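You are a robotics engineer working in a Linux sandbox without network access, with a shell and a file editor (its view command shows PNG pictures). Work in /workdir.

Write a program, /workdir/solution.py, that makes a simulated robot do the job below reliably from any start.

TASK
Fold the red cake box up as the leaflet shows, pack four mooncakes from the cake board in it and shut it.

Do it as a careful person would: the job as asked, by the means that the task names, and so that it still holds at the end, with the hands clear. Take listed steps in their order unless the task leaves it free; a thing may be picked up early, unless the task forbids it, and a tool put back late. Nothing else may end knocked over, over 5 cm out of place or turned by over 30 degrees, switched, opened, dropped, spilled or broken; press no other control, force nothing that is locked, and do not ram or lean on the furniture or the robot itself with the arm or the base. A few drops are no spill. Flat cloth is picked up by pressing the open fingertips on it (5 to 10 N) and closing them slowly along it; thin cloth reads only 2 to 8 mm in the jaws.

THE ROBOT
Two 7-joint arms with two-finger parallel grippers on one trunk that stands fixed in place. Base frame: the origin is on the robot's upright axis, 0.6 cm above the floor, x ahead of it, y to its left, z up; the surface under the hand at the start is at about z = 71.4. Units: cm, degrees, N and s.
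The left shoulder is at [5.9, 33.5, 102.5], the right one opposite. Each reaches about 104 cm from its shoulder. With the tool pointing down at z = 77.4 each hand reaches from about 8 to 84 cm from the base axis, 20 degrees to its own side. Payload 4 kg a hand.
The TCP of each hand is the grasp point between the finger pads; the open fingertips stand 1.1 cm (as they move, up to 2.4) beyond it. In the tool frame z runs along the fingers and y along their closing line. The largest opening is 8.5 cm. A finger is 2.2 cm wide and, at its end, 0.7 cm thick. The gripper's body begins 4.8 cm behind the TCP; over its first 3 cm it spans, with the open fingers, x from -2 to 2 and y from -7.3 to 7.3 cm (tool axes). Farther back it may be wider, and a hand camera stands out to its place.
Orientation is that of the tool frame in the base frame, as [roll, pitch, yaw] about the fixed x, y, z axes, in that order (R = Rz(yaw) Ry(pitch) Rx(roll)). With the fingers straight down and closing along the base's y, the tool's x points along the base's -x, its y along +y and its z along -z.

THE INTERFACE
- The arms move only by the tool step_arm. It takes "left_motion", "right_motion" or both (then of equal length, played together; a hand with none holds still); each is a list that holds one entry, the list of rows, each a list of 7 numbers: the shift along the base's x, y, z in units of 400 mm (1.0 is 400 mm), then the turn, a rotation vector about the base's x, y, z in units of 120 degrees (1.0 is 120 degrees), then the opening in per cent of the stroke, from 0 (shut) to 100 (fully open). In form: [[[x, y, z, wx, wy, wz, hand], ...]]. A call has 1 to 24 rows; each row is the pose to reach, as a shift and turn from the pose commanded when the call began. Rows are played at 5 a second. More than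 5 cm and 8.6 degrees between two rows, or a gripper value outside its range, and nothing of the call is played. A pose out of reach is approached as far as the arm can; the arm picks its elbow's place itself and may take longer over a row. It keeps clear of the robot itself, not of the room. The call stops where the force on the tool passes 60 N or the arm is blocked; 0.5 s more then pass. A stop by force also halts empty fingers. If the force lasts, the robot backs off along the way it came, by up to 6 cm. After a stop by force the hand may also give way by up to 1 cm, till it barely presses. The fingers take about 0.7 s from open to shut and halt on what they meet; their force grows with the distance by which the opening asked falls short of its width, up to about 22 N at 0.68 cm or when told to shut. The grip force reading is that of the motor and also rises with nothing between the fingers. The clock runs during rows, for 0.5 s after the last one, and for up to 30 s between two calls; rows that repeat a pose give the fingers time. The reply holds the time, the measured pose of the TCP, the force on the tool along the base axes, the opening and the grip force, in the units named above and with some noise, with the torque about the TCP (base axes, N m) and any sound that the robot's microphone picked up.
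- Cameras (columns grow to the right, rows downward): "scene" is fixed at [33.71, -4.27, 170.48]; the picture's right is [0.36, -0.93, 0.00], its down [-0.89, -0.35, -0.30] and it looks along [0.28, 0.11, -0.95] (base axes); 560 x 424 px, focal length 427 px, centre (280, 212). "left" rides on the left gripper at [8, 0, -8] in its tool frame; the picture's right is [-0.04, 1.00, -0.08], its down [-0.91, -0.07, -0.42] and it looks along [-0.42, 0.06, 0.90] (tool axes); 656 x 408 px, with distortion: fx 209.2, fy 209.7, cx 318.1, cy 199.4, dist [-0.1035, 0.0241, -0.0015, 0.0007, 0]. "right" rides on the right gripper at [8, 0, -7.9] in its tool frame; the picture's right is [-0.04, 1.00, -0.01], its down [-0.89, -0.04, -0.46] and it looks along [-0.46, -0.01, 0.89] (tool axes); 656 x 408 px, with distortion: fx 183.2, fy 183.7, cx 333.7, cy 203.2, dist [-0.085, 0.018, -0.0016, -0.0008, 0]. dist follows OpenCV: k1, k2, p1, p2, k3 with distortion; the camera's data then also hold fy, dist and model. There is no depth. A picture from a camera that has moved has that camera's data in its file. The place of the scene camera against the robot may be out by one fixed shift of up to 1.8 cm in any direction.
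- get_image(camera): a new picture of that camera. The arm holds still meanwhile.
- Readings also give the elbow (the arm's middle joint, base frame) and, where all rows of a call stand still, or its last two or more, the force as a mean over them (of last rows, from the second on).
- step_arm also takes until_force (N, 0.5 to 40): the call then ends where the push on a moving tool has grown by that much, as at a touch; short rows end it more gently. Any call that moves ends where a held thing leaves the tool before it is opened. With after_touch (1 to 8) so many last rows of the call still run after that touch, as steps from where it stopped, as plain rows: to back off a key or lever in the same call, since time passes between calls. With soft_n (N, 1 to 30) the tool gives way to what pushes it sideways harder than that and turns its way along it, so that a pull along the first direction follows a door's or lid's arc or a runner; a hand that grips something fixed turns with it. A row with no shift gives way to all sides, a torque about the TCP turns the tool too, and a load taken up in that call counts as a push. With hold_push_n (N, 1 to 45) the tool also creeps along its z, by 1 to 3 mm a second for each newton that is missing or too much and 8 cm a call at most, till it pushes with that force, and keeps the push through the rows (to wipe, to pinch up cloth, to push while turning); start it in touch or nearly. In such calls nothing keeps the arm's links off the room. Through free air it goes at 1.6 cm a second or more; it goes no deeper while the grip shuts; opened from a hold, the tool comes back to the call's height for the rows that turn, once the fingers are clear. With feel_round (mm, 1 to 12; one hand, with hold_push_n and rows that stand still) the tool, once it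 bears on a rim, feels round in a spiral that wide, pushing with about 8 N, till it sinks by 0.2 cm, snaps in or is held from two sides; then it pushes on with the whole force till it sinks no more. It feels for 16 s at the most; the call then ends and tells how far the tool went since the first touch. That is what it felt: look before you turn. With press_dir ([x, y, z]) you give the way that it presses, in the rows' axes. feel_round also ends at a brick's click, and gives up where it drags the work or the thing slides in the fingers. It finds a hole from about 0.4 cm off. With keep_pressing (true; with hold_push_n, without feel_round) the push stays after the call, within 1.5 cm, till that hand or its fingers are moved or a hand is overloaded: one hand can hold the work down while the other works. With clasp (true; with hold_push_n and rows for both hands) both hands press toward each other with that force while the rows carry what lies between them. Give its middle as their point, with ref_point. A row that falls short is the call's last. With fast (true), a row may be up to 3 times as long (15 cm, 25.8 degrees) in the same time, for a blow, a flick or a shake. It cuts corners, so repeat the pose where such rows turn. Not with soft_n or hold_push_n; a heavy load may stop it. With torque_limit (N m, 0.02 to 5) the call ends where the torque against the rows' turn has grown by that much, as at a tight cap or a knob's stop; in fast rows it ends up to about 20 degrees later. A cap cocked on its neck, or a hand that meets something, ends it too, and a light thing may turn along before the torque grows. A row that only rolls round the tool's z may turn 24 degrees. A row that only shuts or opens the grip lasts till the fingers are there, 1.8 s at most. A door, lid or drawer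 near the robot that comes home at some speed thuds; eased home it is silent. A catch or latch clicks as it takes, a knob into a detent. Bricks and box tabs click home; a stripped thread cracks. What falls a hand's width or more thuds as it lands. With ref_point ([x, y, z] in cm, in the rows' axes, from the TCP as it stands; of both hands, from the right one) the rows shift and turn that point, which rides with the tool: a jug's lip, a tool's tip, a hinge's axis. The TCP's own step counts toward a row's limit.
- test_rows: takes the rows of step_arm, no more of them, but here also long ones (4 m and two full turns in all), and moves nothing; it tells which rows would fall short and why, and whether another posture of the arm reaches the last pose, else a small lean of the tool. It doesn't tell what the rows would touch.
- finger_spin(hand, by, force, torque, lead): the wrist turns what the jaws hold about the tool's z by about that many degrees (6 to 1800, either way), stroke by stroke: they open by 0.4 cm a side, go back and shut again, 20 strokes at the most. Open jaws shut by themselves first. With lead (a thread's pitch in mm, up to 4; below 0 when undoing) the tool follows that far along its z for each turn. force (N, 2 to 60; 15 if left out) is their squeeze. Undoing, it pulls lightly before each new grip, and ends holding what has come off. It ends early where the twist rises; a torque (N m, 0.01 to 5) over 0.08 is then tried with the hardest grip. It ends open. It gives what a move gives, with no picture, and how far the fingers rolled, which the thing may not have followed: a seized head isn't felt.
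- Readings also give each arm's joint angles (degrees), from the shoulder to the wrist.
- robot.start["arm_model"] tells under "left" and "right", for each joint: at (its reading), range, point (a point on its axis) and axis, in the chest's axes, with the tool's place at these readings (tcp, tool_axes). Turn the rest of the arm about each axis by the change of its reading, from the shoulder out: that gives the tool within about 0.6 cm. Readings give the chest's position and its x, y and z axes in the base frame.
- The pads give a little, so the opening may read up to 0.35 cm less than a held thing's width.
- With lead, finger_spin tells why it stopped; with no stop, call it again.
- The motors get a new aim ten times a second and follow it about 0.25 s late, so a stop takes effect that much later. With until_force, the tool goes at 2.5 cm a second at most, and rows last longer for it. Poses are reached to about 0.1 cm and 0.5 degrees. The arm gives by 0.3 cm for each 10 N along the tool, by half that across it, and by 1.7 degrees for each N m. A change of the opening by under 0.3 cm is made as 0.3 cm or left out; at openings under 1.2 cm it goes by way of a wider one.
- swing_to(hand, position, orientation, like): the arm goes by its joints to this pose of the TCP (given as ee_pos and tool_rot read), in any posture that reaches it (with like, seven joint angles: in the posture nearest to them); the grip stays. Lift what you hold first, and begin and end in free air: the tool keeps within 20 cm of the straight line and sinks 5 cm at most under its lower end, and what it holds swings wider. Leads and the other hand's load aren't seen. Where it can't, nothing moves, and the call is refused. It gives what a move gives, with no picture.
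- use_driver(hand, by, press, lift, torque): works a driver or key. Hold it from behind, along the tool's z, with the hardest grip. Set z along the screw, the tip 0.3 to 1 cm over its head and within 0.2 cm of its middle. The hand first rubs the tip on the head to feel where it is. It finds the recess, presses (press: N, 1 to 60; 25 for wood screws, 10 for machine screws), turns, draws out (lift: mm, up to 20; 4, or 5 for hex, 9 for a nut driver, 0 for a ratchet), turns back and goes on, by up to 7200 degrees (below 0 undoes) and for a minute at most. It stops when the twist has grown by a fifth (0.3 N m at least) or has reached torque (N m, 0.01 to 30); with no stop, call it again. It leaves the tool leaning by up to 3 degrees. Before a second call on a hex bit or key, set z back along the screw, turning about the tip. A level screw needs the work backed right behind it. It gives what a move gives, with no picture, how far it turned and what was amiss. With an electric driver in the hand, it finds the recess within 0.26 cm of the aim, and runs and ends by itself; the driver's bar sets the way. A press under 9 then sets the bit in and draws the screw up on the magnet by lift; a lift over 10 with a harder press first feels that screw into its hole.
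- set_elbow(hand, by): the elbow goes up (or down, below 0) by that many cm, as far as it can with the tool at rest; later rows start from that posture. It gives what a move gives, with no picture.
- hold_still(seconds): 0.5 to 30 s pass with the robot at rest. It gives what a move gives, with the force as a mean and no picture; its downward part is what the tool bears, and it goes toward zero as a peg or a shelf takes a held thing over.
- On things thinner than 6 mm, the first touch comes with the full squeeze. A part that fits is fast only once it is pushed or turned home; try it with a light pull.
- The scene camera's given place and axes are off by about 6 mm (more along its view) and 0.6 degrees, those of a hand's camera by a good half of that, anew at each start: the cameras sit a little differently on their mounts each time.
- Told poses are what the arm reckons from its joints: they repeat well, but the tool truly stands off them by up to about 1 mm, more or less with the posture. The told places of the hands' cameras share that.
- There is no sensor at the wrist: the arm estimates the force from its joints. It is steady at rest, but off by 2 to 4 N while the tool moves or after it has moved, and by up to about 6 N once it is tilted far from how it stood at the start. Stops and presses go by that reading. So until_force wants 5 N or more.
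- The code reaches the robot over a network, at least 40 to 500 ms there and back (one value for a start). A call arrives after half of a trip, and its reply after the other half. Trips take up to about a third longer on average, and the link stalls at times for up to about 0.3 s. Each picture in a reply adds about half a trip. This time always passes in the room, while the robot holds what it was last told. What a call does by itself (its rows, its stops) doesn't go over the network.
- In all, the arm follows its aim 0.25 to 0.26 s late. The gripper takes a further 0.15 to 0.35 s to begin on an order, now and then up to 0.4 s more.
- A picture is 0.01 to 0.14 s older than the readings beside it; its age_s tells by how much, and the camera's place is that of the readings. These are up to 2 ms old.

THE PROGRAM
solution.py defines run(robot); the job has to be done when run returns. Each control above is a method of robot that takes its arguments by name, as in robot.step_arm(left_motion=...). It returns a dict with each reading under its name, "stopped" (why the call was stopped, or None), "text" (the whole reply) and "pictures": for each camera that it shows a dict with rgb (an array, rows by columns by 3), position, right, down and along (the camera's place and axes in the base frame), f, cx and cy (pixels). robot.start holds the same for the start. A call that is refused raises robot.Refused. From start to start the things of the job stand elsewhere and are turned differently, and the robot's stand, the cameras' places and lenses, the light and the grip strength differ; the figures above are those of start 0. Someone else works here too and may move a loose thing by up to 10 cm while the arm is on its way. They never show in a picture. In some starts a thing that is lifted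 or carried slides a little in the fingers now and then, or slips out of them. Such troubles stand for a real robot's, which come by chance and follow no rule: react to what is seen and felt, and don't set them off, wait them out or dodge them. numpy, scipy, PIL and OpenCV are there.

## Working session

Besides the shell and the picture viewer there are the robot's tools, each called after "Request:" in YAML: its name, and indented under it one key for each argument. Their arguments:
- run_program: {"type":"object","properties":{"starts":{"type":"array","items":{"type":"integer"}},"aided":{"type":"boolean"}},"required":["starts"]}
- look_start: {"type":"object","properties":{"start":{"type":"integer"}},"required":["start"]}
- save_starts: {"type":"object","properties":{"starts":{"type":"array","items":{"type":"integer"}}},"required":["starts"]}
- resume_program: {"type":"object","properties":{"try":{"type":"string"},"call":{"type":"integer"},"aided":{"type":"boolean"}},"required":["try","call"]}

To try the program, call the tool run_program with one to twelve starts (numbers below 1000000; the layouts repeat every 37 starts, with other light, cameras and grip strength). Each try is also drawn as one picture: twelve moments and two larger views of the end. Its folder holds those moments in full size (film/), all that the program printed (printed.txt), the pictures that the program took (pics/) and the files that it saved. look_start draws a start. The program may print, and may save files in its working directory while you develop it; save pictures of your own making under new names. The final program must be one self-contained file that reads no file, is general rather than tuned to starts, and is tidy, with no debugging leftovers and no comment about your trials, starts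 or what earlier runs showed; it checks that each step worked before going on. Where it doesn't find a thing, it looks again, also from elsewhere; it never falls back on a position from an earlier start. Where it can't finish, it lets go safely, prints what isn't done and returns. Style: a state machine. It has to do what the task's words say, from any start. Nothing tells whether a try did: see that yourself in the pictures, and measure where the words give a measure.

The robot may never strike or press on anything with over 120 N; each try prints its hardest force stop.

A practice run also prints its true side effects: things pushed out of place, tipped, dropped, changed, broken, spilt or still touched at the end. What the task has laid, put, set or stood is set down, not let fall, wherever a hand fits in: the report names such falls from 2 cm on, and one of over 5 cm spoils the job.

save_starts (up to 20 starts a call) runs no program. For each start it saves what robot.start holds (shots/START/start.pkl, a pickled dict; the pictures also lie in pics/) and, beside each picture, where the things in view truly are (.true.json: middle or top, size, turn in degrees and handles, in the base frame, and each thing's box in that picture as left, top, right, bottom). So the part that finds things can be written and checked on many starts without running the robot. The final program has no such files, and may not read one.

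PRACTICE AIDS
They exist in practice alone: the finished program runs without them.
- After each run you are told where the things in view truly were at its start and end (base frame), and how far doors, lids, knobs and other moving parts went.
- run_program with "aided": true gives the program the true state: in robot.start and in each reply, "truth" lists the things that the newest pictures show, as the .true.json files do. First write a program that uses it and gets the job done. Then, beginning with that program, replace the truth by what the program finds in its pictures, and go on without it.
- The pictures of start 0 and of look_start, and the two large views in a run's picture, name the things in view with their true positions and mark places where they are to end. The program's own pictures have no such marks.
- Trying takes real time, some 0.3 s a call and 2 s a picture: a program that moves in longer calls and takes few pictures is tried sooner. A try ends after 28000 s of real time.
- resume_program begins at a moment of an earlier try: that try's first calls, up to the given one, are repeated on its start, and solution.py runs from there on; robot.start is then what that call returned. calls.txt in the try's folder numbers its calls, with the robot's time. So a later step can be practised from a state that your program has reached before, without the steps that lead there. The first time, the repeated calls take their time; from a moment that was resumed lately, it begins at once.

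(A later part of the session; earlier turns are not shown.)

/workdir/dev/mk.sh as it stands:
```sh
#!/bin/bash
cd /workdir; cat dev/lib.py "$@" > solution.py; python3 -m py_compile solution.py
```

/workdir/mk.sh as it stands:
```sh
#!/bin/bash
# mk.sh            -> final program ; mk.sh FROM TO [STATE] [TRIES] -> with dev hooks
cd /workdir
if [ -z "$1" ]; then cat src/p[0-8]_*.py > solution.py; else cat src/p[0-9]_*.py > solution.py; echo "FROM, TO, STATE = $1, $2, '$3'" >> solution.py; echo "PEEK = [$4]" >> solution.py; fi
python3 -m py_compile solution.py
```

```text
start 153: the program ran to its end; ended at 1246 s after 713 calls; force stops 0; side effects: none; picture: runs/097_start153/film.png
truly, at the start (base frame, cm): red cake box middle [62.0, 16.6, 72.6], turned 2.0 degrees; mooncake middle [84.2, -11.4, 74.9], turned -139.0 degrees; red cake box inside top [62.0, 16.8, 72.7], turned 2.0 degrees; mooncake middle [69.5, -12.0, 74.9], turned -147.0 degrees; mooncake middle [72.9, -6.4, 74.9], turned -3.0 degrees; mooncake middle [79.1, -16.6, 74.9], turned 152.0 degrees; red cake box left back ear middle [51.8, 26.5, 72.6], turned to 0.0 degrees (shut 90.0, open 0.0); red cake box left side middle [52.2, 16.2, 72.6], turned to 0.0 degrees (shut 90.0, open 0.0); red cake box back wall middle [61.6, 26.9, 72.6], turned to -0.0 degrees (shut 90.0, open 0.0); red cake box left lid wing middle [52.4, 36.7, 72.6], turned to 0.0 degrees (shut 90.0, open 0.0); red cake box left front ear middle [52.6, 5.7, 72.6], turned to -0.0 degrees (shut 90.0, open 0.0); red cake box lid middle [61.2, 36.7, 72.6], turned to 0.0 degrees (shut 90.0, open 0.0); red cake box front wall middle [62.4, 6.3, 72.6], turned to -0.0 degrees (shut 90.0, open 0.0); red cake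 box right back ear middle [71.4, 27.2, 72.6], turned to 0.0 degrees (shut 90.0, open 0.0); red cake box wall top middle [62.4, 3.8, 72.6], turned to -0.0 degrees (shut 90.0, open 0.0); red cake box right side middle [71.8, 17.0, 72.6], turned to 0.0 degrees (shut 90.0, open 0.0)
truly, at the end (base frame, cm): red cake box middle [54.9, 10.0, 72.6], turned -81.0 degrees; red cake box inside top [55.1, 10.1, 72.7], turned -81.0 degrees; red cake box left lid wing middle [54.2, 17.2, 75.3], turned to 92.1 degrees (shut 90.0, open 0.0); red cake box left side middle [53.7, 17.6, 74.7], turned to 90.3 degrees (shut 90.0, open 0.0); red cake box right lid wing middle [56.5, 3.0, 75.3], turned to 91.4 degrees (shut 90.0, open 0.0); red cake box right side middle [56.2, 2.4, 74.7], turned to 89.0 degrees (shut 90.0, open 0.0); red cake box lid middle [55.7, 10.2, 76.9], turned to 92.5 degrees (shut 90.0, open 0.0); red cake box wall top middle [47.2, 8.8, 76.9], turned to 86.1 degrees (shut 90.0, open 0.0); red cake box lid flap middle [48.0, 8.9, 75.3], turned to 86.8 degrees (shut 90.0, open 0.0); red cake box inner wall middle [47.6, 8.8, 74.8], turned to 92.9 degrees (shut 90.0, open 0.0); red cake box front wall middle [46.9, 8.7, 74.7], turned to 89.3 degrees (shut 90.0, open 0.0); red cake box back wall middle [63.1, 11.4, 74.7], turned to 87.0 degrees (shut 90.0, open 0.0); cake board middle [76.8, -12.9, 73.0], turned -32.0 degrees
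truly, parts that move: red cake box left back ear turns from 90 (shut) to 0 (open) degrees: 0 at the start, -63.4 to 159.8 on the way, 89.4 at the end; red cake box left side turns from 90 (shut) to 0 (open) degrees: 0 at the start, 0 to 156 on the way, 90.3 at the end; red cake box back wall turns from 90 (shut) to 0 (open) degrees: -0 at the start, -0.6 to 90.6 on the way, 87 at the end; red cake box left lid wing turns from 90 (shut) to 0 (open) degrees: 0 at the start, 0 to 159.4 on the way, 92.1 at the end; red cake box left front ear turns from 90 (shut) to 0 (open) degrees: -0 at the start, -63.4 to 157.9 on the way, 89.5 at the end; red cake box lid turns from 90 (shut) to 0 (open) degrees: 0 at the start, -1.1 to 92.5 on the way, 92.5 at the end; red cake box front wall turns from 90 (shut) to 0 (open) degrees: -0 at the start, -0 to 90.9 on the way, 89.3 at the end; red cake box right back ear turns from 90 (shut) to 0 (open) degrees: 0 at the start, -27.9 to 159 on the way, 89.3 at the end
Setback at "fold one side up": the right side is not up
The box is folded, packed and shut.

start 154: the program ran to its end; ended at 1131 s after 640 calls; force stops 0; side effects: none; picture: runs/097_start154/film.png
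truly, at the start (base frame, cm): red cake box middle [41.6, 7.5, 73.0], turned -85.0 degrees; mooncake middle [47.8, -14.3, 75.3], turned -154.0 degrees; red cake box inside top [41.7, 7.5, 73.2], turned -85.0 degrees; mooncake middle [45.4, -22.1, 75.3], turned 77.0 degrees; mooncake middle [54.1, -25.5, 75.3], turned -159.0 degrees; mooncake middle [56.1, -18.9, 75.3], turned -130.0 degrees; cake board middle [51.4, -20.3, 73.5], turned -97.0 degrees; red cake box left back ear middle [51.0, 18.1, 73.0], turned to 0.0 degrees (shut 90.0, open 0.0); red cake box back wall middle [51.9, 8.4, 73.0], turned to -0.0 degrees (shut 90.0, open 0.0); red cake box left lid wing middle [61.2, 18.0, 73.0], turned to 0.0 degrees (shut 90.0, open 0.0); red cake box lid middle [61.6, 9.2, 73.0], turned to 0.0 degrees (shut 90.0, open 0.0); red cake box left side middle [40.8, 17.3, 73.0], turned to 0.0 degrees (shut 90.0, open 0.0); red cake box right back ear middle [52.6, -1.4, 73.0], turned to 0.0 degrees (shut 90.0, open 0.0); red cake box right lid wing middle [62.7, 0.4, 73.0], turned to 0.0 degrees (shut 90.0, open 0.0); red cake box lid flap middle [70.9, 10.0, 73.0], turned to 0.0 degrees (shut 90.0, open 0.0); red cake box right side middle [42.4, -2.3, 73.0], turned to 0.0 degrees (shut 90.0, open 0.0)
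truly, at the end (base frame, cm): red cake box middle [48.6, 10.4, 73.0], turned -89.0 degrees; red cake box inside top [48.8, 10.4, 73.2], turned -89.0 degrees; red cake box left lid wing middle [48.9, 17.5, 75.8], turned to 92.4 degrees (shut 90.0, open 0.0); red cake box right lid wing middle [49.2, 3.3, 75.8], turned to 91.7 degrees (shut 90.0, open 0.0); red cake box right side middle [48.8, 2.8, 75.2], turned to 90.0 degrees (shut 90.0, open 0.0); red cake box left side middle [48.5, 18.0, 75.2], turned to 90.9 degrees (shut 90.0, open 0.0); cake board middle [51.4, -20.3, 73.5], turned -97.0 degrees; red cake box right front ear middle [40.9, 5.3, 75.2], turned to 89.5 degrees (shut 90.0, open 0.0); red cake box lid middle [49.4, 10.4, 77.4], turned to 92.3 degrees (shut 90.0, open 0.0); red cake box wall top middle [40.8, 10.2, 77.3], turned to 89.9 degrees (shut 90.0, open 0.0); red cake box lid flap middle [41.6, 10.2, 75.8], turned to 86.9 degrees (shut 90.0, open 0.0); red cake box inner wall middle [41.2, 10.2, 75.2], turned to 89.2 degrees (shut 90.0, open 0.0); red cake box front wall middle [40.5, 10.2, 75.2], turned to 89.3 degrees (shut 90.0, open 0.0); red cake box back wall middle [56.9, 10.6, 75.2], turned to 87.0 degrees (shut 90.0, open 0.0); cake box leaflet middle [89.9, -7.2, 86.1], turned -96.0 degrees
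truly, parts that move: red cake box left back ear turns from 90 (shut) to 0 (open) degrees: 0 at the start, -66.7 to 159.6 on the way, 89.4 at the end; red cake box back wall turns from 90 (shut) to 0 (open) degrees: -0 at the start, -0.3 to 90.6 on the way, 87 at the end; red cake box left lid wing turns from 90 (shut) to 0 (open) degrees: 0 at the start, 0 to 159.8 on the way, 92.4 at the end; red cake box lid turns from 90 (shut) to 0 (open) degrees: 0 at the start, -1 to 92.3 on the way, 92.3 at the end; red cake box left side turns from 90 (shut) to 0 (open) degrees: 0 at the start, 0 to 157.1 on the way, 90.9 at the end; red cake box right back ear turns from 90 (shut) to 0 (open) degrees: 0 at the start, -56.9 to 159.7 on the way, 89.3 at the end; red cake box right lid wing turns from 90 (shut) to 0 (open) degrees: 0 at the start, 0 to 159.1 on the way, 91.7 at the end; red cake box lid flap turns from 90 (shut) to 0 (open) degrees: 0 at the start, 0 to 112 on the way, 86.9 at the end
The box is folded, packed and shut.

start 155: the program ran to its end; ended at 1154 s after 695 calls; force stops 0; side effects: none; picture: runs/097_start155/film.png
truly, at the start (base frame, cm): red cake box middle [48.9, 19.5, 72.7], turned -5.0 degrees; mooncake middle [52.8, -11.1, 75.1], turned 100.0 degrees; red cake box inside top [49.0, 19.7, 72.9], turned -5.0 degrees; mooncake middle [60.9, -19.3, 75.1], turned -23.0 degrees; mooncake middle [63.9, -12.2, 75.1], turned 154.0 degrees; mooncake middle [58.8, -7.9, 75.1], turned 157.0 degrees; red cake box back wall middle [49.9, 29.8, 72.7], turned to -0.0 degrees (shut 90.0, open 0.0); red cake box left side middle [39.2, 20.4, 72.7], turned to 0.0 degrees (shut 90.0, open 0.0); red cake box left back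 ear middle [40.2, 30.6, 72.7], turned to 0.0 degrees (shut 90.0, open 0.0); red cake box right side middle [58.7, 18.6, 72.7], turned to 0.0 degrees (shut 90.0, open 0.0); red cake box right back ear middle [59.6, 28.8, 72.7], turned to 0.0 degrees (shut 90.0, open 0.0); red cake box front wall middle [48.0, 9.2, 72.7], turned to -0.0 degrees (shut 90.0, open 0.0); red cake box lid middle [50.8, 39.5, 72.7], turned to 0.0 degrees (shut 90.0, open 0.0); red cake box wall top middle [47.7, 6.7, 72.7], turned to -0.0 degrees (shut 90.0, open 0.0); red cake box left front ear middle [38.2, 9.9, 72.7], turned to -0.0 degrees (shut 90.0, open 0.0); red cake box left lid wing middle [42.1, 40.6, 72.7], turned to 0.0 degrees (shut 90.0, open 0.0)
truly, at the end (base frame, cm): red cake box middle [46.1, 13.1, 72.7], turned -82.0 degrees; red cake box inside top [46.3, 13.1, 72.9], turned -82.0 degrees; red cake box left lid wing middle [45.6, 20.2, 75.4], turned to 92.4 degrees (shut 90.0, open 0.0); red cake box left side middle [45.1, 20.7, 74.9], turned to 90.0 degrees (shut 90.0, open 0.0); red cake box right lid wing middle [47.5, 6.1, 75.4], turned to 90.7 degrees (shut 90.0, open 0.0); red cake box right side middle [47.1, 5.5, 74.9], turned to 89.5 degrees (shut 90.0, open 0.0); cake board middle [60.0, -11.8, 73.2], turned 144.0 degrees; red cake box lid middle [46.8, 13.2, 77.0], turned to 93.0 degrees (shut 90.0, open 0.0); red cake box wall top middle [38.3, 12.1, 77.1], turned to 87.3 degrees (shut 90.0, open 0.0); red cake box lid flap middle [39.1, 12.2, 75.3], turned to 86.4 degrees (shut 90.0, open 0.0); red cake box inner wall middle [38.7, 12.1, 74.9], turned to 91.8 degrees (shut 90.0, open 0.0); red cake box front wall middle [38.0, 12.0, 74.9], turned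 to 89.3 degrees (shut 90.0, open 0.0); red cake box back wall middle [54.3, 14.2, 74.9], turned to 87.1 degrees (shut 90.0, open 0.0)
truly, parts that move: red cake box back wall turns from 90 (shut) to 0 (open) degrees: -0 at the start, -0.7 to 90.6 on the way, 87.1 at the end; red cake box left side turns from 90 (shut) to 0 (open) degrees: 0 at the start, 0 to 153.2 on the way, 90 at the end; red cake box left back ear turns from 90 (shut) to 0 (open) degrees: 0 at the start, -54.1 to 160.1 on the way, 89.3 at the end; red cake box right side turns from 90 (shut) to 0 (open) degrees: 0 at the start, 0 to 153.2 on the way, 89.5 at the end; red cake box right back ear turns from 90 (shut) to 0 (open) degrees: 0 at the start, -54.1 to 159 on the way, 90 at the end; red cake box front wall turns from 90 (shut) to 0 (open) degrees: -0 at the start, -0 to 90.7 on the way, 89.3 at the end; red cake box lid turns from 90 (shut) to 0 (open) degrees: 0 at the start, -0.9 to 93 on the way, 93 at the end; red cake box wall top turns from 90 (shut) to 0 (open) degrees: -0 at the start, -0 to 90.9 on the way, 87.3 at the end
The box is folded, packed and shut.

start 156: the program ran to its end; ended at 1113 s after 688 calls; force stops 0; side effects: none; picture: runs/097_start156/film.png
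truly, at the start (base frame, cm): red cake box middle [60.1, 16.4, 71.2], turned 52.0 degrees; mooncake middle [57.5, -14.3, 73.4], turned -166.0 degrees; red cake box inside top [60.0, 16.5, 71.3], turned 52.0 degrees; mooncake middle [65.0, -9.2, 73.4], turned -103.0 degrees; mooncake middle [62.5, -22.0, 73.4], turned -177.0 degrees; mooncake middle [70.4, -16.8, 73.4], turned -155.0 degrees; red cake box back wall middle [52.0, 22.8, 71.2], turned to -0.0 degrees (shut 90.0, open 0.0); red cake box left back ear middle [46.0, 15.0, 71.2], turned to 0.0 degrees (shut 90.0, open 0.0); red cake box left side middle [54.1, 8.7, 71.2], turned to 0.0 degrees (shut 90.0, open 0.0); red cake box lid middle [44.2, 28.8, 71.2], turned to 0.0 degrees (shut 90.0, open 0.0); red cake box left lid wing middle [38.6, 22.0, 71.2], turned to 0.0 degrees (shut 90.0, open 0.0); red cake box right back ear middle [58.1, 30.4, 71.2], turned to 0.0 degrees (shut 90.0, open 0.0); red cake box right side middle [66.2, 24.1, 71.2], turned to 0.0 degrees (shut 90.0, open 0.0); red cake box right lid wing middle [49.5, 35.9, 71.2], turned to 0.0 degrees (shut 90.0, open 0.0); red cake box front wall middle [68.3, 10.0, 71.2], turned to -0.0 degrees (shut 90.0, open 0.0); red cake box left front ear middle [62.4, 2.2, 71.2], turned to -0.0 degrees (shut 90.0, open 0.0)
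truly, at the end (base frame, cm): red cake box middle [49.1, 7.1, 71.2], turned -86.0 degrees; red cake box inside top [49.3, 7.1, 71.3], turned -86.0 degrees; red cake box right lid wing middle [49.8, 0.0, 73.8], turned to 92.2 degrees (shut 90.0, open 0.0); red cake box right side middle [49.6, -0.6, 73.3], turned to 89.0 degrees (shut 90.0, open 0.0); red cake box left lid wing middle [48.8, 14.2, 73.8], turned to 92.7 degrees (shut 90.0, open 0.0); red cake box left side middle [48.6, 14.7, 73.3], turned to 89.9 degrees (shut 90.0, open 0.0); cake board middle [63.9, -16.0, 71.6], turned 18.0 degrees; red cake box lid middle [49.6, 7.1, 75.4], turned to 90.2 degrees (shut 90.0, open 0.0); red cake box wall top middle [41.2, 6.5, 75.5], turned to 85.6 degrees (shut 90.0, open 0.0); red cake box lid flap middle [42.0, 6.6, 73.7], turned to 89.9 degrees (shut 90.0, open 0.0); red cake box inner wall middle [41.6, 6.5, 73.4], turned to 93.5 degrees (shut 90.0, open 0.0); red cake box front wall middle [40.9, 6.5, 73.3], turned to 89.3 degrees (shut 90.0, open 0.0); red cake box back wall middle [57.2, 7.6, 73.3], turned to 90.0 degrees (shut 90.0, open 0.0)
truly, parts that move: red cake box back wall turns from 90 (shut) to 0 (open) degrees: -0 at the start, -0.4 to 90.6 on the way, 90 at the end; red cake box left back ear turns from 90 (shut) to 0 (open) degrees: 0 at the start, -64.5 to 159.4 on the way, 89.8 at the end; red cake box left side turns from 90 (shut) to 0 (open) degrees: 0 at the start, 0 to 156.4 on the way, 89.9 at the end; red cake box lid turns from 90 (shut) to 0 (open) degrees: 0 at the start, -0.9 to 90.2 on the way, 90.2 at the end; red cake box left lid wing turns from 90 (shut) to 0 (open) degrees: 0 at the start, 0 to 159.9 on the way, 92.7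 at the end; red cake box right back ear turns from 90 (shut) to 0 (open) degrees: 0 at the start, -30.4 to 159.4 on the way, 89.5 at the end; red cake box right side turns from 90 (shut) to 0 (open) degrees: 0 at the start, 0 to 147.3 on the way, 89 at the end; red cake box right lid wing turns from 90 (shut) to 0 (open) degrees: 0 at the start, 0 to 159.3 on the way, 92.2 at the end
The box is folded, packed and shut.

start 157: the program ran to its end; ended at 1180 s after 649 calls; force stops 0; side effects: none; picture: runs/097_start157/film.png
truly, at the start (base frame, cm): red cake box middle [51.1, -4.5, 72.6], turned -134.0 degrees; mooncake middle [50.7, -37.5, 75.0], turned -145.0 degrees; red cake box inside top [51.2, -4.7, 72.8], turned -134.0 degrees; mooncake middle [52.2, -27.4, 75.0], turned 5.0 degrees; mooncake middle [43.9, -26.1, 75.0], turned -62.0 degrees; mooncake middle [41.1, -37.6, 75.0], turned -41.0 degrees; red cake box right front ear middle [36.7, -4.1, 72.6], turned to -0.0 degrees (shut 90.0, open 0.0); cake board middle [46.9, -32.8, 73.1], turned 159.0 degrees; red cake box right side middle [44.2, -11.5, 72.6], turned to 0.0 degrees (shut 90.0, open 0.0); red cake box front wall middle [43.7, 2.7, 72.6], turned to -0.0 degrees (shut 90.0, open 0.0); red cake box wall top middle [41.9, 4.4, 72.6], turned to -0.0 degrees (shut 90.0, open 0.0); red cake box inner wall middle [40.2, 6.2, 72.6], turned to 0.0 degrees (shut 90.0, open 0.0); red cake box left front ear middle [50.4, 9.8, 72.6], turned to -0.0 degrees (shut 90.0, open 0.0); red cake box right back ear middle [51.5, -18.7, 72.6], turned to 0.0 degrees (shut 90.0, open 0.0); red cake box left side middle [57.9, 2.5, 72.6], turned to 0.0 degrees (shut 90.0, open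 0.0); red cake box back wall middle [58.4, -11.8, 72.6], turned to -0.0 degrees (shut 90.0, open 0.0)
truly, at the end (base frame, cm): red cake box middle [49.8, 5.9, 72.6], turned -84.0 degrees; red cake box inside top [50.0, 5.9, 72.8], turned -84.0 degrees; red cake box right lid wing middle [51.0, -1.1, 75.3], turned to 92.2 degrees (shut 90.0, open 0.0); red cake box right side middle [50.6, -1.7, 74.8], turned to 89.1 degrees (shut 90.0, open 0.0); red cake box left lid wing middle [49.6, 13.0, 75.3], turned to 93.2 degrees (shut 90.0, open 0.0); red cake box left side middle [49.1, 13.5, 74.8], turned to 89.8 degrees (shut 90.0, open 0.0); red cake box right front ear middle [42.5, 0.2, 74.8], turned to 89.5 degrees (shut 90.0, open 0.0); red cake box lid middle [50.5, 6.0, 76.9], turned to 92.9 degrees (shut 90.0, open 0.0); red cake box wall top middle [42.0, 5.2, 77.0], turned to 88.5 degrees (shut 90.0, open 0.0); red cake box lid flap middle [42.8, 5.2, 75.2], turned to 86.5 degrees (shut 90.0, open 0.0); red cake box inner wall middle [42.4, 5.2, 74.8], turned to 90.5 degrees (shut 90.0, open 0.0); red cake box front wall middle [41.7, 5.1, 74.8], turned to 89.3 degrees (shut 90.0, open 0.0); cake board middle [47.0, -32.8, 73.1], turned 159.0 degrees; red cake box back wall middle [58.1, 6.7, 74.8], turned to 87.1 degrees (shut 90.0, open 0.0)
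truly, parts that move: red cake box right front ear turns from 90 (shut) to 0 (open) degrees: -0 at the start, -53.6 to 158.6 on the way, 89.5 at the end; red cake box right side turns from 90 (shut) to 0 (open) degrees: 0 at the start, 0 to 153.1 on the way, 89.1 at the end; red cake box front wall turns from 90 (shut) to 0 (open) degrees: -0 at the start, -0 to 90.7 on the way, 89.3 at the end; red cake box wall top turns from 90 (shut) to 0 (open) degrees: -0 at the start, -0 to 97.6 on the way, 88.5 at the end; red cake box inner wall turns from 90 (shut) to 0 (open) degrees: 0 at the start, 0 to 114.9 on the way, 90.5 at the end; red cake box left front ear turns from 90 (shut) to 0 (open) degrees: -0 at the start, -58.7 to 159.1 on the way, 89.5 at the end; red cake box right back ear turns from 90 (shut) to 0 (open) degrees: 0 at the start, -53.6 to 158.4 on the way, 89.3 at the end; red cake box left side turns from 90 (shut) to 0 (open) degrees: 0 at the start, 0 to 154.6 on the way, 89.8 at the end
The box is folded, packed and shut.

start 158: the program ran to its end; ended at 1384 s after 813 calls; force stops 0; side effects: none; picture: runs/097_start158/film.png
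truly, at the start (base frame, cm): red cake box middle [49.6, 12.0, 71.8], turned -120.0 degrees; mooncake middle [54.3, -21.7, 74.1], turned 136.0 degrees; red cake box inside top [49.8, 12.0, 71.9], turned -120.0 degrees; mooncake middle [44.2, -15.1, 74.1], turned 37.0 degrees; mooncake middle [47.7, -8.4, 74.1], turned 132.0 degrees; mooncake middle [55.2, -12.3, 74.1], turned 113.0 degrees; red cake box left side middle [54.5, 20.6, 71.8], turned to 0.0 degrees (shut 90.0, open 0.0); red cake box left front ear middle [45.3, 25.8, 71.8], turned to -0.0 degrees (shut 90.0, open 0.0); red cake box front wall middle [40.6, 17.1, 71.8], turned to -0.0 degrees (shut 90.0, open 0.0); red cake box wall top middle [38.5, 18.4, 71.8], turned to 0.0 degrees (shut 90.0, open 0.0); red cake box left back ear middle [63.4, 15.5, 71.8], turned to 0.0 degrees (shut 90.0, open 0.0); red cake box inner wall middle [36.3, 19.6, 71.8], turned to 0.0 degrees (shut 90.0, open 0.0); red cake box back wall middle [58.6, 6.9, 71.8], turned to -0.0 degrees (shut 90.0, open 0.0); red cake box right side middle [44.8, 3.5, 71.8], turned to 0.0 degrees (shut 90.0, open 0.0); cake board middle [51.4, -13.7, 72.2], turned 69.0 degrees; red cake box right front ear middle [35.6, 8.7, 71.8], turned to -0.0 degrees (shut 90.0, open 0.0)
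truly, at the end (base frame, cm): red cake box middle [46.4, 12.0, 71.8], turned -85.0 degrees; red cake box inside top [46.5, 12.0, 71.9], turned -85.0 degrees; cake board middle [51.4, -14.0, 72.2], turned 68.0 degrees; red cake box left lid wing middle [46.0, 19.1, 74.3], turned to 92.1 degrees (shut 90.0, open 0.0); red cake box left side middle [45.6, 19.6, 73.9], turned to 89.8 degrees (shut 90.0, open 0.0); red cake box right side middle [47.1, 4.3, 73.9], turned to 89.1 degrees (shut 90.0, open 0.0); red cake box right lid wing middle [47.3, 4.9, 74.3], turned to 92.0 degrees (shut 90.0, open 0.0); red cake box lid middle [46.9, 12.1, 75.9], turned to 92.1 degrees (shut 90.0, open 0.0); red cake box wall top middle [38.5, 11.3, 76.1], turned to 88.2 degrees (shut 90.0, open 0.0); red cake box lid flap middle [39.3, 11.3, 74.1], turned to 87.8 degrees (shut 90.0, open 0.0); red cake box inner wall middle [38.9, 11.3, 74.0], turned to 90.8 degrees (shut 90.0, open 0.0); red cake box front wall middle [38.2, 11.2, 73.9], turned to 89.3 degrees (shut 90.0, open 0.0); red cake box back wall middle [54.5, 12.8, 73.9], turned to 88.8 degrees (shut 90.0, open 0.0)
truly, parts that move: red cake box left side turns from 90 (shut) to 0 (open) degrees: 0 at the start, 0 to 146.7 on the way, 89.8 at the end; red cake box left front ear turns from 90 (shut) to 0 (open) degrees: -0 at the start, -28.2 to 157 on the way, 89.5 at the end; red cake box front wall turns from 90 (shut) to 0 (open) degrees: -0 at the start, -0 to 90.8 on the way, 89.3 at the end; red cake box wall top turns from 90 (shut) to 0 (open) degrees: 0 at the start, 0 to 97 on the way, 88.2 at the end; red cake box left back ear turns from 90 (shut) to 0 (open) degrees: 0 at the start, -28.2 to 159 on the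 way, 89.5 at the end; red cake box inner wall turns from 90 (shut) to 0 (open) degrees: 0 at the start, 0 to 106 on the way, 90.8 at the end; red cake box back wall turns from 90 (shut) to 0 (open) degrees: -0 at the start, -0.5 to 90.6 on the way, 88.8 at the end; red cake box right side turns from 90 (shut) to 0 (open) degrees: 0 at the start, 0 to 154.5 on the way, 89.1 at the end
Setback at "fold one side up": the left side is not up
Setback at "fold one side up": the left side is not up
Setback at "fold one side up": the left side is not up
Setback at "roll the inner wall in": the inner wall has not locked
The box is folded, packed and shut.

start 159: the program ran to its end; ended at 1097 s after 674 calls; force stops 0; side effects: none; picture: runs/097_start159/film.png
truly, at the start (base frame, cm): red cake box middle [53.4, 16.3, 72.3], turned -91.0 degrees; mooncake middle [64.0, -17.1, 74.5], turned -116.0 degrees; red cake box inside top [53.5, 16.3, 72.5], turned -91.0 degrees; mooncake middle [65.9, -2.5, 74.5], turned 49.0 degrees; mooncake middle [58.3, -6.8, 74.5], turned 165.0 degrees; mooncake middle [70.2, -9.5, 74.5], turned 50.0 degrees; red cake box front wall middle [43.0, 16.5, 72.3], turned to -0.0 degrees (shut 90.0, open 0.0); red cake box left side middle [53.5, 26.1, 72.3], turned to 0.0 degrees (shut 90.0, open 0.0); red cake box right side middle [53.2, 6.5, 72.3], turned to 0.0 degrees (shut 90.0, open 0.0); red cake box wall top middle [40.5, 16.5, 72.3], turned to -0.0 degrees (shut 90.0, open 0.0); red cake box back wall middle [63.7, 16.2, 72.3], turned to -0.0 degrees (shut 90.0, open 0.0); red cake box left front ear middle [43.0, 26.3, 72.3], turned to -0.0 degrees (shut 90.0, open 0.0); red cake box inner wall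 middle [38.1, 16.5, 72.3], turned to 0.0 degrees (shut 90.0, open 0.0); red cake box right front ear middle [42.7, 6.7, 72.3], turned to -0.0 degrees (shut 90.0, open 0.0); red cake box left back ear middle [63.8, 25.9, 72.3], turned to 0.0 degrees (shut 90.0, open 0.0); red cake box right back ear middle [63.5, 6.4, 72.3], turned to 0.0 degrees (shut 90.0, open 0.0)
truly, at the end (base frame, cm): red cake box middle [46.1, 11.1, 72.3], turned -76.0 degrees; red cake box inside top [46.2, 11.1, 72.5], turned -76.0 degrees; red cake box left lid wing middle [44.7, 18.1, 74.9], turned to 92.5 degrees (shut 90.0, open 0.0); red cake box left side middle [44.3, 18.5, 74.5], turned to 89.9 degrees (shut 90.0, open 0.0); red cake box right side middle [47.9, 3.6, 74.5], turned to 89.0 degrees (shut 90.0, open 0.0); red cake box right lid wing middle [48.0, 4.2, 74.9], turned to 92.3 degrees (shut 90.0, open 0.0); red cake box wall top middle [38.5, 9.2, 76.6], turned to 85.3 degrees (shut 90.0, open 0.0); red cake box lid middle [46.6, 11.2, 76.6], turned to 91.1 degrees (shut 90.0, open 0.0); red cake box lid flap middle [39.2, 9.4, 74.8], turned to 88.9 degrees (shut 90.0, open 0.0); red cake box inner wall middle [38.8, 9.3, 74.5], turned to 93.7 degrees (shut 90.0, open 0.0); red cake box front wall middle [38.1, 9.1, 74.5], turned to 89.3 degrees (shut 90.0, open 0.0); red cake box back wall middle [54.0, 13.0, 74.5], turned to 89.3 degrees (shut 90.0, open 0.0); cake board middle [64.3, -9.7, 72.7], turned 121.0 degrees
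truly, parts that move: red cake box front wall turns from 90 (shut) to 0 (open) degrees: -0 at the start, -0 to 90.7 on the way, 89.3 at the end; red cake box left side turns from 90 (shut) to 0 (open) degrees: 0 at the start, 0 to 155.6 on the way, 89.9 at the end; red cake box right side turns from 90 (shut) to 0 (open) degrees: 0 at the start, 0 to 152.9 on the way, 89 at the end; red cake box wall top turns from 90 (shut) to 0 (open) degrees: -0 at the start, -0 to 89.4 on the way, 85.3 at the end; red cake box back wall turns from 90 (shut) to 0 (open) degrees: -0 at the start, -0.7 to 90.6 on the way, 89.3 at the end; red cake box left front ear turns from 90 (shut) to 0 (open) degrees: -0 at the start, -62.1 to 156.6 on the way, 89.5 at the end; red cake box inner wall turns from 90 (shut) to 0 (open) degrees: 0 at the start, 0 to 134.4 on the way, 93.7 at the end; red cake box right front ear turns from 90 (shut) to 0 (open) degrees: -0 at the start, -53 to 158.9 on the way, 89.5 at the end
The box is folded, packed and shut.

start 160: the program ran to its end; ended at 1066 s after 628 calls; force stops 0; side effects: none; picture: runs/097_start160/film.png
truly, at the start (base frame, cm): red cake box middle [57.6, 6.1, 72.7], turned -15.0 degrees; mooncake middle [47.4, -28.0, 75.0], turned -114.0 degrees; red cake box inside top [57.7, 6.3, 72.8], turned -15.0 degrees; mooncake middle [47.7, -18.0, 75.0], turned -52.0 degrees; mooncake middle [56.9, -23.0, 75.0], turned 100.0 degrees; mooncake middle [55.1, -30.4, 75.0], turned -92.0 degrees; cake board middle [52.7, -25.0, 73.1], turned -93.0 degrees; red cake box left side middle [48.1, 8.6, 72.7], turned to 0.0 degrees (shut 90.0, open 0.0); red cake box left front ear middle [45.5, -1.6, 72.7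], turned to -0.0 degrees (shut 90.0, open 0.0); red cake box left back ear middle [50.8, 18.5, 72.7], turned to 0.0 degrees (shut 90.0, open 0.0); red cake box front wall middle [55.0, -3.9, 72.7], turned to -0.0 degrees (shut 90.0, open 0.0); red cake box wall top middle [54.4, -6.3, 72.7], turned to -0.0 degrees (shut 90.0, open 0.0); red cake box inner wall middle [53.8, -8.7, 72.7], turned to 0.0 degrees (shut 90.0, open 0.0); red cake box back wall middle [60.2, 16.1, 72.7], turned to -0.0 degrees (shut 90.0, open 0.0); red cake box right side middle [67.1, 3.6, 72.7], turned to 0.0 degrees (shut 90.0, open 0.0); red cake box right front ear middle [64.5, -6.6, 72.7], turned to -0.0 degrees (shut 90.0, open 0.0)
truly, at the end (base frame, cm): red cake box middle [47.3, 9.1, 72.7], turned -83.0 degrees; red cake box inside top [47.5, 9.1, 72.8], turned -83.0 degrees; red cake box left lid wing middle [46.9, 16.2, 75.3], turned to 92.3 degrees (shut 90.0, open 0.0); red cake box right side middle [48.2, 1.4, 74.9], turned to 89.2 degrees (shut 90.0, open 0.0); red cake box right lid wing middle [48.6, 2.0, 75.3], turned to 90.8 degrees (shut 90.0, open 0.0); red cake box left side middle [46.4, 16.7, 74.9], turned to 89.9 degrees (shut 90.0, open 0.0); cake board middle [52.7, -25.0, 73.1], turned -93.0 degrees; red cake box lid middle [48.0, 9.2, 76.9], turned to 93.4 degrees (shut 90.0, open 0.0); red cake box wall top middle [39.5, 8.1, 77.0], turned to 85.5 degrees (shut 90.0, open 0.0); red cake box lid flap middle [40.3, 8.2, 75.2], turned to 86.1 degrees (shut 90.0, open 0.0); red cake box inner wall middle [39.9, 8.2, 74.9], turned to 93.5 degrees (shut 90.0, open 0.0); red cake box front wall middle [39.2, 8.1, 74.9], turned to 89.3 degrees (shut 90.0,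 open 0.0); red cake box back wall middle [55.5, 10.1, 74.9], turned to 87.1 degrees (shut 90.0, open 0.0)
truly, parts that move: red cake box left side turns from 90 (shut) to 0 (open) degrees: 0 at the start, 0 to 151.5 on the way, 89.9 at the end; red cake box left front ear turns from 90 (shut) to 0 (open) degrees: -0 at the start, -47.9 to 159.1 on the way, 89.5 at the end; red cake box left back ear turns from 90 (shut) to 0 (open) degrees: 0 at the start, -47.9 to 159.5 on the way, 89.3 at the end; red cake box front wall turns from 90 (shut) to 0 (open) degrees: -0 at the start, -0 to 90.8 on the way, 89.3 at the end; red cake box wall top turns from 90 (shut) to 0 (open) degrees: -0 at the start, -0 to 89.3 on the way, 85.5 at the end; red cake box inner wall turns from 90 (shut) to 0 (open) degrees: 0 at the start, 0 to 136 on the way, 93.5 at the end; red cake box back wall turns from 90 (shut) to 0 (open) degrees: -0 at the start, -0.4 to 90.6 on the way, 87.1 at the end; red cake box right side turns from 90 (shut) to 0 (open) degrees: 0 at the start, 0 to 153 on the way, 89.2 at the end
The box is folded, packed and shut.

start 161: the program ran to its end; ended at 1362 s after 800 calls; force stops 0; side effects: none; picture: runs/097_start161/film.png
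truly, at the start (base frame, cm): red cake box middle [48.6, 13.6, 71.5], turned -68.0 degrees; mooncake middle [60.2, -27.2, 73.7], turned -43.0 degrees; red cake box inside top [48.8, 13.6, 71.7], turned -68.0 degrees; mooncake middle [64.2, -16.8, 73.7], turned 169.0 degrees; mooncake middle [56.8, -14.0, 73.7], turned -164.0 degrees; mooncake middle [51.1, -24.5, 73.7], turned -104.0 degrees; cake board middle [57.7, -20.8, 71.9], turned -20.0 degrees; red cake box front wall middle [39.0, 9.7, 71.5], turned to -0.0 degrees (shut 90.0, open 0.0); red cake box wall top middle [36.7, 8.8, 71.5], turned to 0.0 degrees (shut 90.0, open 0.0); red cake box right side middle [52.3, 4.5, 71.5], turned to 0.0 degrees (shut 90.0, open 0.0); red cake box right front ear middle [42.5, 0.6, 71.5], turned to -0.0 degrees (shut 90.0, open 0.0); red cake box inner wall middle [34.5, 7.9, 71.5], turned to 0.0 degrees (shut 90.0, open 0.0); red cake box left side middle [45.0, 22.7, 71.5], turned to 0.0 degrees (shut 90.0, open 0.0); red cake box left front ear middle [35.2, 18.8, 71.5], turned to -0.0 degrees (shut 90.0, open 0.0); red cake box back wall middle [58.2, 17.4, 71.5], turned to -0.0 degrees (shut 90.0, open 0.0); red cake box right back ear middle [61.8, 8.3, 71.5], turned to 0.0 degrees (shut 90.0, open 0.0)
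truly, at the end (base frame, cm): red cake box middle [47.0, 9.8, 71.5], turned -86.0 degrees; red cake box inside top [47.2, 9.8, 71.7], turned -86.0 degrees; red cake box left lid wing middle [46.9, 17.0, 74.2], turned to 92.2 degrees (shut 90.0, open 0.0); red cake box right lid wing middle [48.0, 2.7, 74.2], turned to 92.7 degrees (shut 90.0, open 0.0); red cake box right side middle [47.6, 2.2, 73.7], turned to 89.5 degrees (shut 90.0, open 0.0); red cake box left side middle [46.4, 17.4, 73.7], turned to 89.7 degrees (shut 90.0, open 0.0); cake board middle [57.8, -20.8, 71.9], turned -20.0 degrees; red cake box lid middle [47.8, 9.9, 75.8], turned to 93.0 degrees (shut 90.0, open 0.0); red cake box wall top middle [39.2, 9.2, 75.8], turned to 89.8 degrees (shut 90.0, open 0.0); red cake box lid flap middle [40.0, 9.3, 74.1], turned to 86.4 degrees (shut 90.0, open 0.0); red cake box inner wall middle [39.6, 9.2, 73.7], turned to 89.3 degrees (shut 90.0, open 0.0); red cake box front wall middle [38.9, 9.2, 73.7], turned to 89.3 degrees (shut 90.0, open 0.0); red cake box back wall middle [55.3, 10.5, 73.7], turned to 87.1 degrees (shut 90.0, open 0.0)
truly, parts that move: red cake box front wall turns from 90 (shut) to 0 (open) degrees: -0 at the start, -0 to 90.7 on the way, 89.3 at the end; red cake box wall top turns from 90 (shut) to 0 (open) degrees: 0 at the start, 0 to 97.3 on the way, 89.8 at the end; red cake box right side turns from 90 (shut) to 0 (open) degrees: 0 at the start, 0 to 155.9 on the way, 89.5 at the end; red cake box right front ear turns from 90 (shut) to 0 (open) degrees: -0 at the start, -63.2 to 157.9 on the way, 89.5 at the end; red cake box inner wall turns from 90 (shut) to 0 (open) degrees: 0 at the start, 0 to 102.7 on the way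, 89.3 at the end; red cake box left side turns from 90 (shut) to 0 (open) degrees: 0 at the start, 0 to 151.4 on the way, 89.7 at the end; red cake box left front ear turns from 90 (shut) to 0 (open) degrees: -0 at the start, -47.4 to 158.5 on the way, 89.5 at the end; red cake box back wall turns from 90 (shut) to 0 (open) degrees: -0 at the start, -0.2 to 90.6 on the way, 87.1 at the end
The box is folded, packed and shut.
```

```bash
cd /workdir; for d in runs/097_*; do echo "## $d"; grep -v '^ *$' $d/printed.txt | cut -c1-190; done
```

```text
## runs/097_start150
The box is folded, packed and shut.
## runs/097_start151
The box is folded, packed and shut.
## runs/097_start152
Setback at "fold one side up": the left side is not up
Setback at "fold one side up": the left side is not up
Setback at "fold one side up": the left side is not up
Setback at "fold one side up": the left side is not up
Setback at "fold one side up": the left side is not up
Not done: fold one side up; turn the box to the hands; fold the other side up; fold the right front ear in; fold the right back ear in; fold the left front ear in; fold the left back ear in;
## runs/097_start153
Setback at "fold one side up": the right side is not up
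The box is folded, packed and shut.
## runs/097_start154
The box is folded, packed and shut.
## runs/097_start155
The box is folded, packed and shut.
## runs/097_start156
The box is folded, packed and shut.
## runs/097_start157
The box is folded, packed and shut.
## runs/097_start158
Setback at "fold one side up": the left side is not up
Setback at "fold one side up": the left side is not up
Setback at "fold one side up": the left side is not up
Setback at "roll the inner wall in": the inner wall has not locked
The box is folded, packed and shut.
## runs/097_start159
The box is folded, packed and shut.
## runs/097_start160
The box is folded, packed and shut.
## runs/097_start161
The box is folded, packed and shut.
```

```bash
cd /workdir && ./mk.sh 0 3 "" 3
```

```text
(no output)
```

Request:
run_program:
  starts: [152,158,153]
  aided: true

```text
start 152: the program ran to its end; ended at 119 s after 71 calls; force stops 0; side effects: none; picture: runs/098_start152/film.png
truly, at the start (base frame, cm): red cake box middle [43.1, 14.8, 73.1], turned -49.0 degrees; mooncake middle [54.6, -25.5, 75.5], turned -68.0 degrees; red cake box inside top [43.2, 14.9, 73.2], turned -49.0 degrees; mooncake middle [48.9, -31.7, 75.5], turned -96.0 degrees; mooncake middle [47.5, -15.8, 75.5], turned -77.0 degrees; mooncake middle [41.9, -21.3, 75.5], turned -8.0 degrees; cake board middle [49.1, -23.5, 73.5], turned -44.0 degrees; red cake box right side middle [49.5, 7.4, 73.1], turned to 0.0 degrees (shut 90.0, open 0.0); red cake box right front ear middle [41.6, 0.5, 73.1], turned to -0.0 degrees (shut 90.0, open 0.0); red cake box front wall middle [35.3, 8.0, 73.1], turned to -0.0 degrees (shut 90.0, open 0.0); red cake box wall top middle [33.4, 6.4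, 73.1], turned to -0.0 degrees (shut 90.0, open 0.0); red cake box right back ear middle [57.3, 14.2, 73.1], turned to 0.0 degrees (shut 90.0, open 0.0); red cake box inner wall middle [31.6, 4.8, 73.1], turned to -0.0 degrees (shut 90.0, open 0.0); red cake box back wall middle [50.9, 21.6, 73.1], turned to -0.0 degrees (shut 90.0, open 0.0); red cake box left side middle [36.6, 22.2, 73.1], turned to 0.0 degrees (shut 90.0, open 0.0); red cake box left front ear middle [28.7, 15.3, 73.1], turned to -0.0 degrees (shut 90.0, open 0.0)
truly, at the end (base frame, cm): red cake box middle [44.0, 13.9, 73.1], turned -48.0 degrees; mooncake middle [54.6, -25.5, 75.5], turned -68.0 degrees; red cake box inside top [44.2, 14.1, 73.2], turned -48.0 degrees; mooncake middle [48.9, -31.7, 75.5], turned -96.0 degrees; mooncake middle [47.5, -15.8, 75.5], turned -77.0 degrees; mooncake middle [41.9, -21.3, 75.5], turned -8.0 degrees; red cake box right front ear middle [42.8, -0.4, 73.1], turned to 0.0 degrees (shut 90.0, open 0.0); red cake box left back ear middle [45.1, 28.1, 73.1], turned to 0.2 degrees (shut 90.0, open 0.0); red cake box left lid wing middle [53.2, 34.2, 73.1], turned to 0.0 degrees (shut 90.0, open 0.0); red cake box right side middle [50.6, 6.7, 73.1], turned to 0.0 degrees (shut 90.0, open 0.0); red cake box left side middle [37.4, 21.2, 73.1], turned to 0.1 degrees (shut 90.0, open 0.0); red cake box front wall middle [36.4, 7.0, 73.1], turned to 0.1 degrees (shut 90.0, open 0.0); red cake box wall top middle [34.6, 5.3, 73.1], turned to -0.0 degrees (shut 90.0, open 0.0); red cake box inner wall middle [32.7, 3.7, 73.1], turned to -0.0 degrees (shut 90.0, open 0.0); red cake box back wall middle [51.7, 20.9, 73.1], turned to 0.0 degrees (shut 90.0, open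 0.0); cake board middle [49.1, -23.5, 73.5], turned -44.0 degrees
truly, parts that move: red cake box right side turns from 90 (shut) to 0 (open) degrees: 0 at the start, 0 to 0 on the way, 0 at the end; red cake box right front ear turns from 90 (shut) to 0 (open) degrees: -0 at the start, -0 to -0 on the way, 0 at the end; red cake box front wall turns from 90 (shut) to 0 (open) degrees: -0 at the start, -0 to 0.1 on the way, 0.1 at the end; red cake box wall top turns from 90 (shut) to 0 (open) degrees: -0 at the start, -0 to -0 on the way, -0 at the end; red cake box right back ear turns from 90 (shut) to 0 (open) degrees: 0 at the start, 0 to 0.1 on the way, 0.1 at the end; red cake box inner wall turns from 90 (shut) to 0 (open) degrees: -0 at the start, -0 to -0 on the way, -0 at the end; red cake box back wall turns from 90 (shut) to 0 (open) degrees: -0 at the start, -0 to -0 on the way, 0 at the end; red cake box left side turns from 90 (shut) to 0 (open) degrees: 0 at the start, 0 to 6.4 on the way, 0.1 at the end

start 158: the program ran to its end; ended at 102 s after 71 calls; force stops 0; side effects: none; picture: runs/098_start158/film.png
truly, at the start (base frame, cm): red cake box middle [49.6, 12.0, 71.8], turned -120.0 degrees; mooncake middle [54.3, -21.7, 74.1], turned 136.0 degrees; red cake box inside top [49.8, 12.0, 71.9], turned -120.0 degrees; mooncake middle [44.2, -15.1, 74.1], turned 37.0 degrees; mooncake middle [47.7, -8.4, 74.1], turned 132.0 degrees; mooncake middle [55.2, -12.3, 74.1], turned 113.0 degrees; red cake box left side middle [54.5, 20.6, 71.8], turned to 0.0 degrees (shut 90.0, open 0.0); red cake box left front ear middle [45.3, 25.8, 71.8], turned to -0.0 degrees (shut 90.0, open 0.0); red cake box front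 wall middle [40.6, 17.1, 71.8], turned to -0.0 degrees (shut 90.0, open 0.0); red cake box wall top middle [38.5, 18.4, 71.8], turned to 0.0 degrees (shut 90.0, open 0.0); red cake box left back ear middle [63.4, 15.5, 71.8], turned to 0.0 degrees (shut 90.0, open 0.0); red cake box inner wall middle [36.3, 19.6, 71.8], turned to 0.0 degrees (shut 90.0, open 0.0); red cake box back wall middle [58.6, 6.9, 71.8], turned to -0.0 degrees (shut 90.0, open 0.0); red cake box right side middle [44.8, 3.5, 71.8], turned to 0.0 degrees (shut 90.0, open 0.0); cake board middle [51.4, -13.7, 72.2], turned 69.0 degrees; red cake box right front ear middle [35.6, 8.7, 71.8], turned to -0.0 degrees (shut 90.0, open 0.0)
truly, at the end (base frame, cm): red cake box middle [49.4, 11.5, 71.8], turned -119.0 degrees; mooncake middle [54.3, -21.7, 74.1], turned 136.0 degrees; red cake box inside top [49.5, 11.5, 71.9], turned -119.0 degrees; mooncake middle [44.2, -15.1, 74.1], turned 37.0 degrees; mooncake middle [47.7, -8.5, 74.1], turned 132.0 degrees; mooncake middle [55.2, -12.3, 74.1], turned 113.0 degrees; cake board middle [51.4, -13.7, 72.2], turned 69.0 degrees; red cake box right back ear middle [53.7, -2.0, 71.8], turned to 0.1 degrees (shut 90.0, open 0.0); red cake box left front ear middle [44.8, 25.2, 71.8], turned to 0.0 degrees (shut 90.0, open 0.0); red cake box right lid wing middle [63.0, -6.0, 71.8], turned to -0.0 degrees (shut 90.0, open 0.0); red cake box right side middle [44.7, 2.9, 71.8], turned to 0.0 degrees (shut 90.0, open 0.0); red cake box left side middle [54.1, 20.2, 71.8], turned to 0.0 degrees (shut 90.0, open 0.0); red cake box back wall middle [58.4, 6.6, 71.8], turned to 0.0 degrees (shut 90.0, open 0.0); red cake box front wall middle [40.3,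 16.5, 71.8], turned to 0.1 degrees (shut 90.0, open 0.0); red cake box wall top middle [38.1, 17.7, 71.8], turned to -0.0 degrees (shut 90.0, open 0.0); red cake box inner wall middle [36.0, 18.9, 71.8], turned to -0.0 degrees (shut 90.0, open 0.0)
truly, parts that move: red cake box left side turns from 90 (shut) to 0 (open) degrees: 0 at the start, 0 to 7.2 on the way, 0 at the end; red cake box left front ear turns from 90 (shut) to 0 (open) degrees: -0 at the start, -0 to -0 on the way, 0 at the end; red cake box front wall turns from 90 (shut) to 0 (open) degrees: -0 at the start, -0 to 0.1 on the way, 0.1 at the end; red cake box wall top turns from 90 (shut) to 0 (open) degrees: 0 at the start, 0 to 0 on the way, -0 at the end; red cake box left back ear turns from 90 (shut) to 0 (open) degrees: 0 at the start, 0 to 0 on the way, 0 at the end; red cake box inner wall turns from 90 (shut) to 0 (open) degrees: 0 at the start, 0 to 0 on the way, -0 at the end; red cake box back wall turns from 90 (shut) to 0 (open) degrees: -0 at the start, -0 to -0 on the way, 0 at the end; red cake box right side turns from 90 (shut) to 0 (open) degrees: 0 at the start, 0 to 0 on the way, 0 at the end

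start 153: the program ran to its end; ended at 108 s after 74 calls; force stops 0; side effects: none; picture: runs/098_start153/film.png
truly, at the start (base frame, cm): red cake box middle [62.0, 16.6, 72.6], turned 2.0 degrees; mooncake middle [84.2, -11.4, 74.9], turned -139.0 degrees; red cake box inside top [62.0, 16.8, 72.7], turned 2.0 degrees; mooncake middle [69.5, -12.0, 74.9], turned -147.0 degrees; mooncake middle [72.9, -6.4, 74.9], turned -3.0 degrees; mooncake middle [79.1, -16.6, 74.9], turned 152.0 degrees; red cake box left back ear middle [51.8, 26.5, 72.6], turned to 0.0 degrees (shut 90.0, open 0.0); red cake box left side middle [52.2, 16.2, 72.6], turned to 0.0 degrees (shut 90.0, open 0.0); red cake box back wall middle [61.6, 26.9, 72.6], turned to -0.0 degrees (shut 90.0, open 0.0); red cake box left lid wing middle [52.4, 36.7, 72.6], turned to 0.0 degrees (shut 90.0, open 0.0); red cake box left front ear middle [52.6, 5.7, 72.6], turned to -0.0 degrees (shut 90.0, open 0.0); red cake box lid middle [61.2, 36.7, 72.6], turned to 0.0 degrees (shut 90.0, open 0.0); red cake box front wall middle [62.4, 6.3, 72.6], turned to -0.0 degrees (shut 90.0, open 0.0); red cake box right back ear middle [71.4, 27.2, 72.6], turned to 0.0 degrees (shut 90.0, open 0.0); red cake box wall top middle [62.4, 3.8, 72.6], turned to -0.0 degrees (shut 90.0, open 0.0); red cake box right side middle [71.8, 17.0, 72.6], turned to 0.0 degrees (shut 90.0, open 0.0)
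truly, at the end (base frame, cm): red cake box middle [61.7, 16.8, 72.6], turned 3.0 degrees; mooncake middle [84.2, -11.4, 74.9], turned -139.0 degrees; red cake box inside top [61.7, 16.9, 72.7], turned 3.0 degrees; mooncake middle [69.5, -12.0, 74.9], turned -147.0 degrees; mooncake middle [72.9, -6.4, 74.9], turned -3.0 degrees; mooncake middle [79.1, -16.6, 74.9], turned 152.0 degrees; red cake box lid middle [60.6, 36.9, 72.6], turned to -0.0 degrees (shut 90.0, open 0.0); red cake box right front ear middle [70.7, 6.7, 74.7], turned to -11.1 degrees (shut 90.0, open 0.0); red cake box right lid wing middle [69.4, 37.6, 72.6], turned to 0.0 degrees (shut 90.0, open 0.0); red cake box inner wall middle [62.5, 1.5, 72.6], turned to -0.0 degrees (shut 90.0, open 0.0); red cake box right back ear middle [69.5, 27.4, 74.7], turned to -11.1 degrees (shut 90.0, open 0.0); red cake box left lid wing middle [51.8, 36.6, 72.6], turned to 0.0 degrees (shut 90.0, open 0.0); red cake box lid flap middle [60.1, 46.2, 72.6], turned to 0.0 degrees (shut 90.0, open 0.0); red cake box back wall middle [61.1, 27.1, 72.6], turned to 0.0 degrees (shut 90.0, open 0.0); red cake box wall top middle [62.4, 4.0, 72.6], turned to -0.0 degrees (shut 90.0, open 0.0); cake board middle [76.8, -12.9, 73.0], turned -32.0 degrees
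truly, parts that move: red cake box left back ear turns from 90 (shut) to 0 (open) degrees: 0 at the start, 0 to 0 on the way, 0 at the end; red cake box left side turns from 90 (shut) to 0 (open) degrees: 0 at the start, 0 to 0 on the way, 0 at the end; red cake box back wall turns from 90 (shut) to 0 (open) degrees: -0 at the start, -0 to -0 on the way, 0 at the end; red cake box left lid wing turns from 90 (shut) to 0 (open) degrees: 0 at the start, 0 to 0 on the way, 0 at the end; red cake box left front ear turns from 90 (shut) to 0 (open) degrees: -0 at the start, -0 to 0.1 on the way, 0.1 at the end; red cake box lid turns from 90 (shut) to 0 (open) degrees: 0 at the start, 0 to 0 on the way, -0 at the end; red cake box front wall turns from 90 (shut) to 0 (open) degrees: -0 at the start, -0 to 0.1 on the way, 0.1 at the end; red cake box right back ear turns from 90 (shut) to 0 (open) degrees: 0 at the start, -27.9 to 0 on the way, -11.1 at the end
```

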